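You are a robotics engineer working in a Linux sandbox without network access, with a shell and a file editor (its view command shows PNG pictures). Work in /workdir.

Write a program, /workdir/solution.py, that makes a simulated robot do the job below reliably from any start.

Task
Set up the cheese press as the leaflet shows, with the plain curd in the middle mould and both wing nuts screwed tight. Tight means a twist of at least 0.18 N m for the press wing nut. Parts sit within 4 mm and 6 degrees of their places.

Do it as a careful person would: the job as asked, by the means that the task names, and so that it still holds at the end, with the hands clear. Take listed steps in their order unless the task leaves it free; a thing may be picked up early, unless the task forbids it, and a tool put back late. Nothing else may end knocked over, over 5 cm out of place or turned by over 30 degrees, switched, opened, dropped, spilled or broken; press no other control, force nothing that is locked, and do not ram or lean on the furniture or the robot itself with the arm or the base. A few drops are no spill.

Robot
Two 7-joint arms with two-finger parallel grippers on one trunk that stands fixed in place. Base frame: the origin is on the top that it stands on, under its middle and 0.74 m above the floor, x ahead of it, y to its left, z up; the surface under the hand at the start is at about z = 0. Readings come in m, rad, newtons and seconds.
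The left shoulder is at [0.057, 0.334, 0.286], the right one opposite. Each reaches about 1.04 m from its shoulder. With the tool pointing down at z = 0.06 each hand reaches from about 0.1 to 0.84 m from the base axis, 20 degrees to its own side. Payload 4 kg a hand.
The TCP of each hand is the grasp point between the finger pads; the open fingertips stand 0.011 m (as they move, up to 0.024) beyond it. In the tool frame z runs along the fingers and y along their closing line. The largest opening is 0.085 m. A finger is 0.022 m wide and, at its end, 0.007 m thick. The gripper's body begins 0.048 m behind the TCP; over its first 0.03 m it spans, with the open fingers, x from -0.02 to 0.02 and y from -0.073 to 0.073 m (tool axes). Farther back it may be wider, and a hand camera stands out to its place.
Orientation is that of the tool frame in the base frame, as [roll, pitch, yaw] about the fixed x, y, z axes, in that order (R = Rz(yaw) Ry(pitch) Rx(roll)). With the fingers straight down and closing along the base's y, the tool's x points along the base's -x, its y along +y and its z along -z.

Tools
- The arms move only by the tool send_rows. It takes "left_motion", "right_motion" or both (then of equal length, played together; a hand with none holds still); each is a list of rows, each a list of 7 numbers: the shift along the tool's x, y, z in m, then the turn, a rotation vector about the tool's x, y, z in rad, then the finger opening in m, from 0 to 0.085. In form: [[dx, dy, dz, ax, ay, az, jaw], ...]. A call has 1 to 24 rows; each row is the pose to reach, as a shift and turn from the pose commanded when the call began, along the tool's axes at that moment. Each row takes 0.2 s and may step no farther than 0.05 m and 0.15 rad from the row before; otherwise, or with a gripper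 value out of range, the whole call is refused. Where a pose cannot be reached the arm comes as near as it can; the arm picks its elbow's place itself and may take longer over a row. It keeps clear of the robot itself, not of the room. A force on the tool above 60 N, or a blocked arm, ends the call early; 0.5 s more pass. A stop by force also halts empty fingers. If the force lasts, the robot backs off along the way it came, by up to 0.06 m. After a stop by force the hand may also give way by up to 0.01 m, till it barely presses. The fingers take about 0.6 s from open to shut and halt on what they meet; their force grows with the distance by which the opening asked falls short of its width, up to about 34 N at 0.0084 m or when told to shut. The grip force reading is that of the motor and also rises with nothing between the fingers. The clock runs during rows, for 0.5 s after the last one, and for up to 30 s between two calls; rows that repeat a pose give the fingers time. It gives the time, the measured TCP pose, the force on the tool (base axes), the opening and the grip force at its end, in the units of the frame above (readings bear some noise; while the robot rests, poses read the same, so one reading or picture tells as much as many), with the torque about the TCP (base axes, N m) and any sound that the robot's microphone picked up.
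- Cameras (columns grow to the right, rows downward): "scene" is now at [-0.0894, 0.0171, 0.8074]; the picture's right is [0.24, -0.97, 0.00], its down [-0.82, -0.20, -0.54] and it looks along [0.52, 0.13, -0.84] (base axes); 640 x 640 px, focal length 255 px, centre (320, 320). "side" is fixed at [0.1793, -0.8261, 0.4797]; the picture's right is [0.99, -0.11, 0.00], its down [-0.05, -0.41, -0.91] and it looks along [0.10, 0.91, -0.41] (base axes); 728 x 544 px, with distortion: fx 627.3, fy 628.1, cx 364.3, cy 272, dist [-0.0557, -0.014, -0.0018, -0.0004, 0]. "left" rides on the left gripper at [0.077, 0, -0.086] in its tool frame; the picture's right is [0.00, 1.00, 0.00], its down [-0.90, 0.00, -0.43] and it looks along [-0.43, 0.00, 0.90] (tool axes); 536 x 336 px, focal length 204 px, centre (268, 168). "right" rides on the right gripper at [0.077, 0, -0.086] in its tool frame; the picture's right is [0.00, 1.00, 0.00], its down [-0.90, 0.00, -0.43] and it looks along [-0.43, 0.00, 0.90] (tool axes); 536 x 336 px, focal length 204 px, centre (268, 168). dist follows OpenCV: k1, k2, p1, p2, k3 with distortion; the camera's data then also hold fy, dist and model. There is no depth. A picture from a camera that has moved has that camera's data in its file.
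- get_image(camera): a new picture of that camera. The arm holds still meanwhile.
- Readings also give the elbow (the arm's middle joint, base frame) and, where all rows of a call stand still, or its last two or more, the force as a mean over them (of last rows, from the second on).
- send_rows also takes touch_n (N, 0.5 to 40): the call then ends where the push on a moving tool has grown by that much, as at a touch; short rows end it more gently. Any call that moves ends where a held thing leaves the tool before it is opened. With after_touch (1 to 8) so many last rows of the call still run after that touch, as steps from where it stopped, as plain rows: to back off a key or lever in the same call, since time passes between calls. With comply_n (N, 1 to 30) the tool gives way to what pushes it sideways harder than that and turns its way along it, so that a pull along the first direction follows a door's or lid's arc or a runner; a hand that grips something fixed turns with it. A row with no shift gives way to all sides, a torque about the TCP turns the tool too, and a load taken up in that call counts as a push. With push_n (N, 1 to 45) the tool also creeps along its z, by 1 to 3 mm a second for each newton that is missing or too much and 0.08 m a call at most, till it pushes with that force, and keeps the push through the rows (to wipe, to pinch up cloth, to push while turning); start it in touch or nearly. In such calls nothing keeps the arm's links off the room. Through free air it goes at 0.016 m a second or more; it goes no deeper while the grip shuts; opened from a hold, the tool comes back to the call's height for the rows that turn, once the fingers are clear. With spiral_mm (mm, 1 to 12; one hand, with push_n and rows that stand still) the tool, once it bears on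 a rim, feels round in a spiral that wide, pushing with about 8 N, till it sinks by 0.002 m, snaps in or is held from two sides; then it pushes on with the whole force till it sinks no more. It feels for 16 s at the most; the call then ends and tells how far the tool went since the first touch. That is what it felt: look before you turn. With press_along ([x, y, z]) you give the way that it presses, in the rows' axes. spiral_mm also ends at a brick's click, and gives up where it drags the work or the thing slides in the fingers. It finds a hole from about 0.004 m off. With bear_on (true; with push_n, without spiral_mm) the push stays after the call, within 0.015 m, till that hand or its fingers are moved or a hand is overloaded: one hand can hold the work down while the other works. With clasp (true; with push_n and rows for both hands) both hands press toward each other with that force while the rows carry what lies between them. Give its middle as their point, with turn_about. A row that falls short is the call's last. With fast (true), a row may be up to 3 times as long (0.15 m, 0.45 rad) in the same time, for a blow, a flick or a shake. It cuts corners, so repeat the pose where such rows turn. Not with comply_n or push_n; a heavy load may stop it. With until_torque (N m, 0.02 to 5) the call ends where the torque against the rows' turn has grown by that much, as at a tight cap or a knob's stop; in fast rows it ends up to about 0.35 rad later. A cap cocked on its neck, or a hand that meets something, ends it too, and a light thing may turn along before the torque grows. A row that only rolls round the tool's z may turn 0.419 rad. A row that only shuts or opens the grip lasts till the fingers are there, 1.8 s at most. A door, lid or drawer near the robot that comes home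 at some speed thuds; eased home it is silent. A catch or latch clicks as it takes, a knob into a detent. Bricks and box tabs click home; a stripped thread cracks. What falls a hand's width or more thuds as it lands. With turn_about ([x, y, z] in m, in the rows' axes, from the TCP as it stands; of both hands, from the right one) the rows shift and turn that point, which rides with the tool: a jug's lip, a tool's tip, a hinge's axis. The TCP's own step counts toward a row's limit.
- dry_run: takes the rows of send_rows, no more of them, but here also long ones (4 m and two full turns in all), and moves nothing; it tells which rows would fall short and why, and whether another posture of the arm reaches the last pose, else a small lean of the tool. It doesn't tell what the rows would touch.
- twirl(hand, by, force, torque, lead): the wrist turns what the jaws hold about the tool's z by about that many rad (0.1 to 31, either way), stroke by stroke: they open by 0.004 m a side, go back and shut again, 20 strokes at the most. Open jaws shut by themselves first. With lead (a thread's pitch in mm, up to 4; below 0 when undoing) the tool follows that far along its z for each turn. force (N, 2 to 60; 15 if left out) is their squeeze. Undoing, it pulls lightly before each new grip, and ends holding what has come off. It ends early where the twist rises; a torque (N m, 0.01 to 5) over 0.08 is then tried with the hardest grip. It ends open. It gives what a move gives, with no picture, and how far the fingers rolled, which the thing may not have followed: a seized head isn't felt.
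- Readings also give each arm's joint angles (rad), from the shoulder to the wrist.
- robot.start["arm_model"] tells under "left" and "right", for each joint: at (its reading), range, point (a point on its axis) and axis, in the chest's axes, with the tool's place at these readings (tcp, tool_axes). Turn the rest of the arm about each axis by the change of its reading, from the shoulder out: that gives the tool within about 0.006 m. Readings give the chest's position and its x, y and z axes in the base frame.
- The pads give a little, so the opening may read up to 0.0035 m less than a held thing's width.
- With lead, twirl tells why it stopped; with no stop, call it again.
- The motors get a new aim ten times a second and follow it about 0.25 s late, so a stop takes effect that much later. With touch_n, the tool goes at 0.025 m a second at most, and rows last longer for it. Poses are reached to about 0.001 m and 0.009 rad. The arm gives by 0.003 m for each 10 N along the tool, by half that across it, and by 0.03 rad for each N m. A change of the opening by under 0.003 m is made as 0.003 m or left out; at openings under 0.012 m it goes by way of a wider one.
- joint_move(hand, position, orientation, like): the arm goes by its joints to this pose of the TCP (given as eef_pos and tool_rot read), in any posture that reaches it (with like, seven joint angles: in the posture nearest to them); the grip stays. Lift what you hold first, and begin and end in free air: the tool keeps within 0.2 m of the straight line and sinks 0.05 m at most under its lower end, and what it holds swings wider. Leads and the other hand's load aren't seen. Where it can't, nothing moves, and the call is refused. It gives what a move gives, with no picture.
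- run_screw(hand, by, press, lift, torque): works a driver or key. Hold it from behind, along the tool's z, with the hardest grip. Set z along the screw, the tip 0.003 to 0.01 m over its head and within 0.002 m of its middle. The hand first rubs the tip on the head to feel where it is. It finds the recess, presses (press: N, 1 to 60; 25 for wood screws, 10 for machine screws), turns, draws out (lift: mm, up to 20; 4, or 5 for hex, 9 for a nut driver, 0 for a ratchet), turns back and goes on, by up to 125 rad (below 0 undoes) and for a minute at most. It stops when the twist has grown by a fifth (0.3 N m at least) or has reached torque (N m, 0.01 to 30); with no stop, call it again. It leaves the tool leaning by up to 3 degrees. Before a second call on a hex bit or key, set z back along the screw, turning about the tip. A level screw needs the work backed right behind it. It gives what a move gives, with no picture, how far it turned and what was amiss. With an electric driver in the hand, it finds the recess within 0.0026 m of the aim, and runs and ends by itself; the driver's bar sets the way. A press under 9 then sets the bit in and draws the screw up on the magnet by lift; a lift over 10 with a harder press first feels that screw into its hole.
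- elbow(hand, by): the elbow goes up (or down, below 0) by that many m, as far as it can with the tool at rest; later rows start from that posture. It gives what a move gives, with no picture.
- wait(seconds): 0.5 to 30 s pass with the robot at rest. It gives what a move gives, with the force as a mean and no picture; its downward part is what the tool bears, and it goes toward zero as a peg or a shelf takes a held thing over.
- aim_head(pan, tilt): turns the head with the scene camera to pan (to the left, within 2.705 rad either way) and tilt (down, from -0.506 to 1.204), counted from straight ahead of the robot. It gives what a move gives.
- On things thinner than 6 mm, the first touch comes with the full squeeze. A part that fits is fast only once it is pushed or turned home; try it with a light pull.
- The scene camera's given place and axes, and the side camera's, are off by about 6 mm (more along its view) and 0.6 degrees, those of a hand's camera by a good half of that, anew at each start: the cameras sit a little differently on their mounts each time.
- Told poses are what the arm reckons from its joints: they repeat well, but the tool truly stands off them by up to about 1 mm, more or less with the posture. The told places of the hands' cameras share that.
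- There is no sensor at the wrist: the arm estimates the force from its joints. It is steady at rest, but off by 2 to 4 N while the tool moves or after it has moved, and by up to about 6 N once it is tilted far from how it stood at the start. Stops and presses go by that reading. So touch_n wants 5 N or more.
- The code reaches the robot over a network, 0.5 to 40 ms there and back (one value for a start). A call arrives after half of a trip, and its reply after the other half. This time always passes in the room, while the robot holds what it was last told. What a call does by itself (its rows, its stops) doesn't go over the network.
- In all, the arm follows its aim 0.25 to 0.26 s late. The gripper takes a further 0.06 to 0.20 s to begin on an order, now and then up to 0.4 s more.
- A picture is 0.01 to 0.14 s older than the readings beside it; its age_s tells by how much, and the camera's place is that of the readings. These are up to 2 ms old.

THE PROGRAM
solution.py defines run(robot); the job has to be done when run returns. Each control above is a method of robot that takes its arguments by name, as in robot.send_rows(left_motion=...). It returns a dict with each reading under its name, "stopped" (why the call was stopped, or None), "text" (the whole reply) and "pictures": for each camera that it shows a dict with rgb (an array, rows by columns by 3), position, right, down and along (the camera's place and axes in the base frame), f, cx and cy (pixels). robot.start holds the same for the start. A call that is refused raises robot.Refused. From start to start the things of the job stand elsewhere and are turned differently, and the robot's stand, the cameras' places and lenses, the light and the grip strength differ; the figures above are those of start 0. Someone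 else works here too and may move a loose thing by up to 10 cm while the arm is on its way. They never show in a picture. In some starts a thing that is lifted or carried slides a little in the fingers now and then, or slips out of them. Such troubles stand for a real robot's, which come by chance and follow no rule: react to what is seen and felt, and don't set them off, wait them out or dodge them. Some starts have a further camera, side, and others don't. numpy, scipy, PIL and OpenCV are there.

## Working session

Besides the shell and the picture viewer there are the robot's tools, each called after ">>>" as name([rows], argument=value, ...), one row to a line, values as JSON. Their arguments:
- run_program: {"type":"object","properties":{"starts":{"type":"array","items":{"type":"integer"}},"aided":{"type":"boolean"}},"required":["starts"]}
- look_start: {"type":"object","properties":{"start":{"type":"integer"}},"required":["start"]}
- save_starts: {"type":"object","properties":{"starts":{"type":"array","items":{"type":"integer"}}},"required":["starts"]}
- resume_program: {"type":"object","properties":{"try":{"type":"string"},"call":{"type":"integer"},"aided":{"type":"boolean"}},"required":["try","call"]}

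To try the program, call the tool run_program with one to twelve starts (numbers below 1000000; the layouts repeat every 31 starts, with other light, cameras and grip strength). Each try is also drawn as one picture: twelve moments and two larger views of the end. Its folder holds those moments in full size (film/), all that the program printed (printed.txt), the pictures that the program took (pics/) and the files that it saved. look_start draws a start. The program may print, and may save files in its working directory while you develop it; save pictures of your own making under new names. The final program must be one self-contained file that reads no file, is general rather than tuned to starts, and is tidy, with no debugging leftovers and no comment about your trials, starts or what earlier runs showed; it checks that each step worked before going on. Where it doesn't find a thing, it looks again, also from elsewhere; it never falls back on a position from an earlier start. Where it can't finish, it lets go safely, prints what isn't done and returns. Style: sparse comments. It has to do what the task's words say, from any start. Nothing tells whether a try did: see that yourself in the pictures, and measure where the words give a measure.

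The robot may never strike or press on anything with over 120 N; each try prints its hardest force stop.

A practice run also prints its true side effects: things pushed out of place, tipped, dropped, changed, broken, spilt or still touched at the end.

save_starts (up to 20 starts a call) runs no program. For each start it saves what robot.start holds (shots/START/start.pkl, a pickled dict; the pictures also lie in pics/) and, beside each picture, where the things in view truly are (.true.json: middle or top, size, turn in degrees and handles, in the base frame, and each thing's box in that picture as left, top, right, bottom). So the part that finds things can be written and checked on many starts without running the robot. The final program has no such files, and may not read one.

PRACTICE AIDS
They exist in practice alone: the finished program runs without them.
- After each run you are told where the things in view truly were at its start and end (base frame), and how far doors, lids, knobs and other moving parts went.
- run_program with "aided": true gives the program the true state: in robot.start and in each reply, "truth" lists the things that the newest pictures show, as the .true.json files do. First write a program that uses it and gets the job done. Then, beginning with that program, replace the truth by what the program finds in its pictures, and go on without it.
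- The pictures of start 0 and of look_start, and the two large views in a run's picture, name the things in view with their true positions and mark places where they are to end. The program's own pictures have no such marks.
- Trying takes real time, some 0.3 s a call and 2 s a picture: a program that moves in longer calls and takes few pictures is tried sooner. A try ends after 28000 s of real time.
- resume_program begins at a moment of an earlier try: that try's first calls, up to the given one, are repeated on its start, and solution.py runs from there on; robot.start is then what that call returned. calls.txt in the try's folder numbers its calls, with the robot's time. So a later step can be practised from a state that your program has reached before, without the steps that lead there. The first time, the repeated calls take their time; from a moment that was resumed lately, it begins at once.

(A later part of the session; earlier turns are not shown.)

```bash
        if abs(arm.width - width + (4.5 if soft else 1) * MM) > 2.8 * MM or arm.squeeze < 1.5:
            raise Trouble(f'the fingers missed the {kind.name}')
        arm.held, arm.grip = thing, held_at.inv + (arm.tool.inv * thing.pose)(held_at.p) * (1, 0, 1)
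        self.failed.pop()
        thing.misses = 0
        if thing.pose.tilt < 2 * DEG and abs(thing.pose.p[2] - self.room.level(thing.middle)) < 2 * MM:
            self.vacant.append((kind, thing.pose))
        arm.go(arm.aim + up * 0.025, step=0.015)

    def approach(self, arm, thing, tool):
        if arm.wound_up:
            self.park(arm)
        self.failed.append((arm, tool))
        return self.inspect(arm, thing, tool)

    def pick(self, arm, thing, held_at):
        width = HOLDS[thing.kind][0] * MM
        seen = self.approach(arm, thing, thing.pose * held_at)
        before, now = (self.strain(arm, t.pose * held_at, opening(width), [seen]) for t in (thing, seen))
        if seen.kind is not thing.kind or seen.pose.tilt > FALLEN or now > before + 4:
            self.failed.pop()
            raise Trouble(f'the {thing.kind.name} lies otherwise than it seemed')
        self.take(arm, seen, held_at, width)

    def shift(self, thing):
        """Stands a fallen part up, or takes one that is hard to get at to a free place."""
        first, tool, _, _ = self.plan_shift(thing)
        seen = self.approach(first, thing, tool)
        self.failed.pop()
        if seen.kind is not thing.kind or (seen.pose.tilt > FALLEN) != (thing.pose.tilt > FALLEN):
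            return
        arm, tool, last, width = self.plan_shift(seen)
        self.failed.append((arm, tool))
        self.travel(arm, tool + Z * 0.06, OPEN)
        self.take(arm, seen, seen.pose.inv * tool, width)
        self.set_down(arm, last)

    def set_down(self, arm, tool):
        thing = arm.held
        self.travel(arm, tool + Z * 0.02)
        arm.feel(tool + Z * -0.004, 0.012)
        thing.pose = arm.tool * arm.grip
        self.let_go(arm)
        if thing.pose.tilt < FALLEN:
            thing.pose.R = turn_onto(thing.pose.R[:, 2], Z) @ thing.pose.R
        arm.go(arm.aim + Z * 0.05, step=0.015)
        note('  set down', thing.middle)  #D

    def let_go(self, arm):
        arm.held = None
        arm.set_jaw(arm.width + 0.011)

    # ------------------------------------------------------------ putting in place

    def measure_grip(self, arm, views):
        """How the part sits in the fingers now."""
        kind, shape, views, pads = arm.held.kind, arm.held.shape, [v.in_hand() for v in views], arm.grip.inv(Z * 0.014)
        kept = fit(shape, arm.grip, views, (0.7, 0.15, 0.5), (0.2, 0.5 if kind.long else 1.5, 0.2), about=pads)
        angles = np.arange(-6, 7) * (1.5 if kind.long else 4) * DEG
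        slid = search(shape, [arm.grip.turned(a * Y, Z * 0.014) for a in angles], views[-1:], lattice(12, 1, (X, Z)))[0][1]
        slid = fit(shape, slid, views[-1:], (1.5, 0.15, 1.5), (0.2, 3, 0.2), about=pads)
        a, b = (support(shape, pose, views[-1:]) for pose in (kept, slid))
        note('  in hand %.2f %.2f' % (a, b), *[np.r_[(p(pads) - arm.grip(pads)) / MM, turn_of(p.R @ arm.grip.R.T)[1] / DEG] for p in (kept, slid)], 'w %.1f' % (arm.width / MM))  #D
        arm.grip = slid if b > 1.15 * a + 0.04 else kept

    def sight(self, arm, seat, views):
        """The seat, as this hand's camera finds it from close by."""
        base = seat.base
        others = [(t.shape, t.pose) for t in self.fitted if t is not base]
        shape, pose = base.shape, base.pose
        if seat.on_rod:
            rods = [part for s in (1, -1) if s * seat.offset[0] >= 0 for part in rod_end(s)]
            shape = Shape(rods + (FOOT.shape.solids[:1] if seat.kind.long else []), gap=1)

        def sights(x):
            moved = nudge(pose, np.r_[x[:3], 0, 0, x[3]], seat.offset)
            return [(v, shape, v.pose.inv * moved, others + [(arm.held.shape, v.tool * arm.grip)], True) for v in views]
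        x = solve(sights, (MM, MM, 0.5 * MM, (0.1 if seat.kind.long else 0.001) * DEG), (3, 2, 1.5, 1.25))
        found = nudge(pose, np.r_[x[:3], 0, 0, x[3]], seat.offset)
        note('  seat', x[:3] / MM, '%.2f' % (x[3] / DEG), 'support', np.array([support(shape, found, [v], others + [(arm.held.shape, v.tool * arm.grip)]) for v in views]))  #D
        for v in views: snap('seat ' + seat.kind.name, [v], [(arm.held.shape, v.tool * arm.grip), (shape, found)])  #D
        return seat.pose(found)

    def line_up(self, arm, seat, spun):
        """Looks at the seat and the held part from beside and over it; returns the part's goal."""
        kind = seat.kind
        hover = seat.pose() * spun * arm.grip.inv + Z * (seat.depth + 0.012)
        away = unit(-hover.R[:, 0] * (1, 1, 0)) * (0.055 if kind.long else 0.048)
        asides = [hover + turn(a * DEG * Z) @ away + Z * 0.006 for a in ((80, -80) if kind.long else (30, -30, 70, -70, 100, -100))]
        asides = [p for p in asides if arm.ease(p) > 0 and self.clearance(self.outline(arm, p), [arm.held]) > 0.006]
        views = []
        for pose in asides[:2] + [hover]:
            self.travel(arm, pose)
            views.append(arm.look())
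        if arm.squeeze < 1:
            raise Slip(f'the {kind.name} is not in the fingers')
        self.measure_grip(arm, views)
        return self.sight(arm, seat, views) * spun

    def enter(self, arm, seat, tool, lowest, attempt):
        """Lowers the held part into the seat's mouth; returns whether it went in."""
        marks = arm.grip(np.array([[s * ROD_X * MM * seat.kind.long, 0, 0] for s in (1, -1)]))
        arm.settle(tool + Z * (seat.depth + 0.003), marks, 0.35 * MM)
        if seat.kind is NUT:
            return self.start_thread(arm, tool + Z * seat.depth)
        inside = tool + Z * max(lowest, seat.depth - 0.008)
        for _ in range(2):
            touched = arm.feel(inside, 0.006, 6)
            note('  enter', touched, (arm.tool.p - tool.p) / MM, 'depth %.1f release %.1f' % (seat.depth / MM, lowest / MM), arm.force)  #D
            if not touched or arm.tool.p[2] - inside.p[2] < 2.5 * MM:
                return True
            if arm.tool.p[2] - tool.p[2] < seat.depth + MM:
                break
        snap('enter ' + seat.kind.name, [arm.look()], [(seat.kind.shape, arm.tool * arm.grip)])  #D
        if attempt and seat.kind not in CURDS:
            arm.send([arm.aim] * 3, push_n=8, spiral_mm=2.5, press_along=(arm.aim.R.T @ -Z).tolist())
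            note('  spiral', (arm.tool.p - tool.p) / MM)  #D
        return arm.tool.p[2] - inside.p[2] < 2.5 * MM

    def put(self, arm, seat, spin):
        for attempt in range(4):
            goal = self.line_up(arm, seat, Pose(R=turn(spin * Z)))
            tool = goal * arm.grip.inv
            lowest = self.release_height(tool, arm.width + 0.008)
            if self.enter(arm, seat, tool, lowest, attempt):
                break
            arm.go(arm.aim + Z * 0.012, step=0.005)
        else:
            raise Trouble(f'the {seat.kind.name} does not go in')
        if seat.kind is not NUT:
            tool = tool + (arm.aim.p - tool.p) * (1, 1, 0) * (np.linalg.norm((arm.aim.p - tool.p)[:2]) > 1.2 * MM)
            for _ in range(3):
                if arm.tool.p[2] - tool.p[2] > max(lowest, 0.004) + 0.002:
                    arm.feel(tool + Z * max(lowest, 0.004), 0.025, 10)
            if arm.tool.p[2] - tool.p[2] > lowest + 0.0015:
                arm.feel(tool + Z * (lowest or -0.003), 0.008, 6)
        note('  down', (arm.tool.p - tool.p) / MM, arm.force)  #D
        thing = arm.held
        thing.pose = arm.tool * arm.grip if seat.kind is NUT else goal
        self.let_go(arm)
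        return thing

    def press_down(self, arm, seat, place):
        """Pushes a spring or a washer that hangs on its rod down with the fingertips."""
        tool = min((upright_tool(place, seat.pose().p[2] + seat.kind.height, yaw, 0.012) for yaw in SPINS), key=lambda p: -arm.ease(p))
        self.travel(arm, tool + Z * (seat.depth + 0.012), 0.012)
        arm.settle(tool + Z * (seat.depth + 0.008), np.zeros((1, 3)), 0.5 * MM)
        arm.feel(tool, 0.01, 10)
        note('  pressed', (arm.tool.p - tool.p) / MM)  #D
        arm.rise(seat.depth + 0.01)

    def check_seated(self, arm, seat, thing, presses=2):
        """Looks whether the part sits at its pose, and counts it as fitted if so."""
        goal, kind, tool = thing.pose, thing.kind, arm.aim
        arm.rise(0.02)
        views = self.look_closely(arm, tool, max(goal.p[2] + kind.height, seat.pose().p[2] + seat.depth), False)
        screens = [(t.shape, t.pose) for t in self.fitted]
        shifts = np.vstack([lattice(2, 1) + Z * z for z in np.arange(0, seat.depth + 0.004, 2 * MM)])
        merits = scores(thing.shape, goal, views, shifts, 0, screens, most=200) * np.where(shifts[:, 2] > 0, 1, 1.1)
        pose = fit(thing.shape, goal + shifts[merits.argmax()], views, 1, (1, 1, 0.7), (2, 1.5, 1.25), screens)
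        thing.score, off = judge(kind, pose, views, screens), pose.p - goal.p
        note('  placed', off / MM, 'yaw %.2f tilt %.1f' % (wrap(pose.yaw - goal.yaw) / DEG, pose.tilt / DEG), 'judge %.2f' % thing.score)  #D
        snap('placed ' + kind.name, views, [(thing.shape, pose)])  #D
        if thing.score > 0.3 and np.abs(off).max() < 3.5 * MM and pose.tilt < 5 * DEG:
            yaw = self.foot.pose.yaw + wrap(pose.yaw - self.foot.pose.yaw, np.pi) * kind.long
            thing.pose = Pose(np.r_[pose.p[:2], seat.pose().p[2]], turn(yaw * Z))
            return
        if kind in (SPRING, WASHER) and presses:
            self.press_down(arm, seat, goal.p)
            return self.check_seated(arm, seat, thing, presses - 1)
        thing.pose = pose
        if thing.score < 0.3:
            self.loose.remove(thing)
        raise Trouble(f'the {kind.name} does not sit right')

    def recover(self):
        """Puts back what a hand still holds, and lifts the hands off the work."""
        for arm in self.arms:
            if arm.held and arm.squeeze < 1:
                self.loose.remove(arm.held)
                arm.held = None
            if arm.held:
                self.set_down(arm, arm.held.pose * arm.grip.inv)
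            elif arm.tool(pad(arm.jaw, 1).corners)[:, 2].min() < 0.2:
                arm.set_jaw(arm.width + 0.008 * (arm.squeeze > 1))
                arm.rise(0.04)

    def try_seat(self, seat):
        """One try at filling the seat; returns the part that now sits there, if any."""
        thing = self.choose(seat)
        if thing.kind is not seat.kind:
            thing.kind, thing.shape, thing.pose = seat.kind, seat.kind.shape, Pose(thing.middle - seat.kind.shape.middle)
        cost, arm, held_at, spin = self.plan(thing, seat) if thing.pose.tilt < FALLEN else (np.inf,) * 4
        if cost > 28 or thing.misses in (2, 4):
            return self.shift(thing)
        self.pick(arm, thing, held_at)
        try:
            thing = self.put(arm, seat, spin)
        except Slip:
            if seat.kind is NUT or np.linalg.norm(((arm.tool * arm.grip).p - seat.pose().p)[:2]) > 0.015:
                raise
            thing, arm.held = arm.held, None
            thing.pose = seat.pose()
        if seat.kind is NUT:
            self.turners.append(arm)
            arm.rise(0.03)
        else:
            self.check_seated(arm, seat, thing)
        return thing

    def insist(self, step, what):
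        for _ in range(9):
            try:
                self.recover() if any(arm.held for arm in self.arms) else None
                result = step()
                if result:
                    return result
            except Trouble as trouble:
                note('  TROUBLE', trouble, [(a.width, a.squeeze) for a in self.arms])  #D
                try:
                    self.recover()
                except Trouble:
                    pass
        raise Trouble(what)

    # ------------------------------------------------------------ the wing nuts

    def start_thread(self, arm, tool):
        """Turns the held nut on the rod's end until a light pull shows that the thread has it."""
        touched = arm.feel(tool + Z * -0.005, 0.005, 5)
        axis = (arm.aim * arm.grip).p
        note('  on rod', touched, (arm.tool.p - tool.p) / MM)  #D
        for _ in range(2):
            arm.roll(0.95 * np.pi, 0.14, axis, push_n=5)
            start = arm.tool
            note('  turned', (arm.tool.p - tool.p) / MM, arm.force, arm.joints[6], arm.width)  #D
            if arm.feel(start + Z * 0.005, 0.004, 5) and arm.feel(start + Z * 0.005, 0.004, 5) and arm.tool.p[2] < start.p[2] + 0.003:
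                arm.go(start)
                return True
            note('  loose', (arm.tool.p - tool.p) / MM)  #D
            arm.feel(start + Z * -0.002, 0.005, 5)
        return False

    def screw(self, nut, arm, until=None):
        """Turns a nut by its hub, half a turn at a stroke, down to the height until or else till it is tight."""
        tips = self.foot.pose.p[2] + (NUT_SEAT + 2.5) * MM

        def tool_at(yaw):
            return upright_tool(nut.pose.p, tips, yaw, 0.015)

        def room_to_turn(yaw):
            return np.pi / 2 - arm.side * arm.posture(tool_at(yaw))[6]
        if arm.wound_up:
            self.park(arm)
        yaw = min((nut.pose.yaw, nut.pose.yaw + np.pi), key=lambda a: abs(room_to_turn(a) - 2.7))
        views, screens = self.look_closely(arm, tool_at(yaw), nut.pose.p[2] + NUT.height), [(t.shape, t.pose) for t in self.fitted if t is not nut]
        poses = [Pose(nut.pose.p, turn((nut.pose.yaw + a * DEG) * Z)) for a in range(-84, 90, 6)]
        shifts = np.vstack([lattice(2, 1) + Z * z * MM for z in (-3, -1.5, 0, 1.5, 3)])
        pose = fit(NUT.shape, search(NUT.shape, poses, views, shifts, 1, screens)[0][1], views, 1, (0.1, 0.1, 4), screens=screens)
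        note('  nut', (pose.p - nut.pose.p) / MM, 'z %.1f' % ((pose.p[2] - self.foot.pose.p[2]) / MM), 'yaw %.0f' % (wrap(pose.yaw - nut.pose.yaw) / DEG), 'judge %.2f' % judge(NUT, pose, views, screens))  #D
        snap('nut', views, [(NUT.shape, pose)])  #D
        yaw, nut.pose = yaw + wrap(pose.yaw - nut.pose.yaw), Pose((pose.p + nut.pose.p) / 2, pose.R)
        arm.go(tool_at(yaw) + Z * 0.03, 0.05)
        if arm.feel(tool_at(yaw)) and arm.feel(tool_at(yaw)):
            raise Trouble('the fingers met something beside a wing nut')
        free, turned, twist = arm.twist(), 0.0, 0.0
        while twist < TIGHT and turned < 22 * np.pi and not (until and nut.pose.p[2] < until):
            if room_to_turn(yaw) < 1:
                arm.roll(-np.pi, 0.4)
                yaw += np.pi
            arm.go(tool_at(yaw))
            arm.grasp(0.004)
            if arm.squeeze < 5:
                raise Trouble('a wing nut is not between the fingers')
            left = np.clip(room_to_turn(yaw), 1, 4.2)
            while left > 0.05 and twist < TIGHT:
                before, slow = arm.tool, twist > 0.12
                stopped = arm.roll(min(left, 0.05) if slow else left, 0.14, until_torque=TIGHT)
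                angle = -wrap(arm.tool.yaw - before.yaw + left / 2) + left / 2
                yaw, left, turned = yaw - angle, left - max(angle, 0.02), turned + angle
                nut.pose = Pose(nut.pose.p - Z * PITCH * angle / (2 * np.pi), turn(yaw * Z))
                twist = arm.twist() - free if stopped or slow or arm.torque[2] - free > 0.15 else 0.0
                note('    stroke', stopped, '%.2f total %.1f twist %.2f w %.1f' % (angle, turned / np.pi, twist, arm.width / MM), (arm.tool.p - tool_at(yaw).p) / MM, arm.force, 'q7 %.2f' % arm.joints[6])  #D
            arm.set_jaw(0.05)
        arm.twist()  #D
        arm.rise(0.045)
        if twist < TIGHT and not until:
            raise Trouble('a wing nut does not get tight')
        return turned + 1e-3

    def tighten(self):
        """Runs the first nut down to its washer, so that the bars stay level, then tightens the two by turns."""
        pairs = list(zip(self.fitted[-2:], self.turners))
        washer = self.foot.pose.p[2] + (NUT_SEAT + 1.2) * MM
        self.insist(lambda: self.screw(*pairs[0], until=washer), 'the wing nuts are not screwed down')
        for k in range(1, 7):
            if self.insist(lambda: self.screw(*pairs[k % 2]), 'the wing nuts are not tight') < 0.9 and k > 2:
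                break

    def assemble(self):
        for kind, base, *place in STEPS[len(self.fitted) - 1:]:
            seat = Seat(kind, self.fitted[base], *place)
            note('==', kind.name, seat.offset / MM)  #D
            thing = self.insist(lambda: self.try_seat(seat), f'the {kind.name} and the parts after it are not in place')
            self.loose.remove(thing)
            self.fitted.append(thing)
            checkpoint(self)  #D
        note('== tighten')  #D
        self.tighten()

    def withdraw(self):
        for arm in self.arms:
            try:
                if arm.held:
                    self.let_go(arm)
                if np.linalg.norm(arm.tool.p - arm.home.p) > 0.05:
                    self.cross(arm, arm.home, None)
            except Trouble as trouble:
                print(f'The {arm.name} hand is not withdrawn:', trouble)


def run(robot):
    job = Job(robot)
    try:
        if not restore(job):  #D
         job.begin()
        job.assemble()
    except Trouble as trouble:
        print('Not finished:', trouble)
    job.withdraw()
E
python - <<'E'
def edit(f,*pairs):
    s=open(f).read()
    for a,b in pairs:
        assert s.count(a)==1,(f,a,s.count(a)); s=s.replace(a,b)
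    open(f,'w').write(s)
import os; os.chdir('/workdir')
edit('dev/p6_job.py',("                                  + 10 * max(0, 2.3 - min(a.posture(again)[3] for a in self.arms)) * 0\n",""))
edit('dev/p3_parts.py',("def bar(width",'''def rod_end(side):
    return [Cylinder(4, ROD_TOP - 22, ROD_TOP - 0.7, side * ROD_X, weights=(0, 1, 1)),
            Cylinder(3.4, ROD_TOP - 0.7, ROD_TOP, side * ROD_X, weights=(0, 0, 2))]


def bar(width'''))
edit('dev/p4_find.py',("screens=(), tilt=0.0):","screens=(), before=None):"),
 ("""    shifts = np.vstack([lattice(reach, step) + z * MM * Z for z in (0, 4, 8, 13, 18)])
""","""    bottom, tilt = (before(shape.corners)[:, 2].min() / MM, before.tilt) if before else (0, 0)
    shifts = np.vstack([lattice(reach, step) + z * MM * Z for z in np.array([0, 4, 8, 13, 18]) + (bottom - 8) * (bottom > 24)])
"""),
 ("shape, spot = kind.shape, np.r_[place[:2], 0.02]","shape, spot = kind.shape, np.r_[place[:2], max(0.02, place[2])]"))
edit('dev/x_dev.py',("goal=pp(goal),","goal=pp(goal), vacant=[(k.name, p.p, p.R) for k, p in job.vacant], turners=[a.name for a in job.turners],"),
 ("    job.goal =","    job.vacant = [(by[k], Pose(p, R)) for k, p, R in d.get('vacant', [])]; job.turners = [job.arms[n == 'right'] for n in d.get('turners', [])]\n    job.goal ="))
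E
./mk dev/x_dev.py; python - <<'E'
import ast,builtins
src=open('/workdir/solution.py').read(); t=ast.parse(src)
defined=set(dir(builtins))
for n in ast.walk(t):
    if isinstance(n,(ast.FunctionDef,ast.ClassDef)): defined.add(n.name)
    elif isinstance(n,ast.Name) and isinstance(n.ctx,ast.Store): defined.add(n.id)
    elif isinstance(n,ast.arg): defined.add(n.arg)
    elif isinstance(n,ast.alias): defined.add((n.asname or n.name).split('.')[0])
    elif isinstance(n,ast.ExceptHandler) and n.name: defined.add(n.name)
print({n.id for n in ast.walk(t) if isinstance(n,ast.Name) and n.id not in defined})
E
```

```text
1567 solution.py
set()
```

```bash
cd /workdir; ls; ls dev; wc -l dev/p*.py dev/x_dev.py solution.py; cat mk lg py
```

```text
__pycache__
dev
lg
mk
pics
py
runs
shots
solution.py
start0
summ.py
ba.py
cal.py
cal8.py
col.py
det.py
dims.py
fing.py
fol.py
ik.py
kin.py
lib.py
lib0.py
meas.py
p15_grip.py
p1_geom.py
p2_vision.py
p3_parts.py
p4_find.py
p5_arm.py
p6_job.py
raw.py
show.py
v.py
x_dev.py
x_elbow.py
x_fric.py
x_nut.py
x_survey.py
    39 dev/p15_grip.py
   191 dev/p1_geom.py
   160 dev/p2_vision.py
    80 dev/p3_parts.py
   216 dev/p4_find.py
   166 dev/p5_arm.py
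   651 dev/p6_job.py
    64 dev/x_dev.py
  1567 solution.py
  3134 total
#!/bin/bash
# mk [extra files]; env R=run/stateN.pkl resumes
cd /workdir; files=$(python -c "
import glob,os
print(' '.join(sorted(glob.glob('dev/p[0-9]*.py'),key=lambda f:float('0.'+os.path.basename(f)[1:].split('_')[0]))))")
cat $files "$@" > solution.py; [ -n "$R" ] && sed -i "s|^RESUME = None|RESUME = '$R'|" solution.py; python -m py_compile solution.py && wc -l solution.py
#!/bin/bash
# lg start [from-pattern] [lines] [width]
f=$(ls -d /workdir/runs/*_start$1 | tail -1)/log.txt
sed -n "/${2:-== }/,\$p" $f | head -${3:-200} | cut -c1-${4:-170}
#!/bin/bash
cd /workdir; PYTHONPATH=$PYTHONPATH:/workdir exec python "$@"
```

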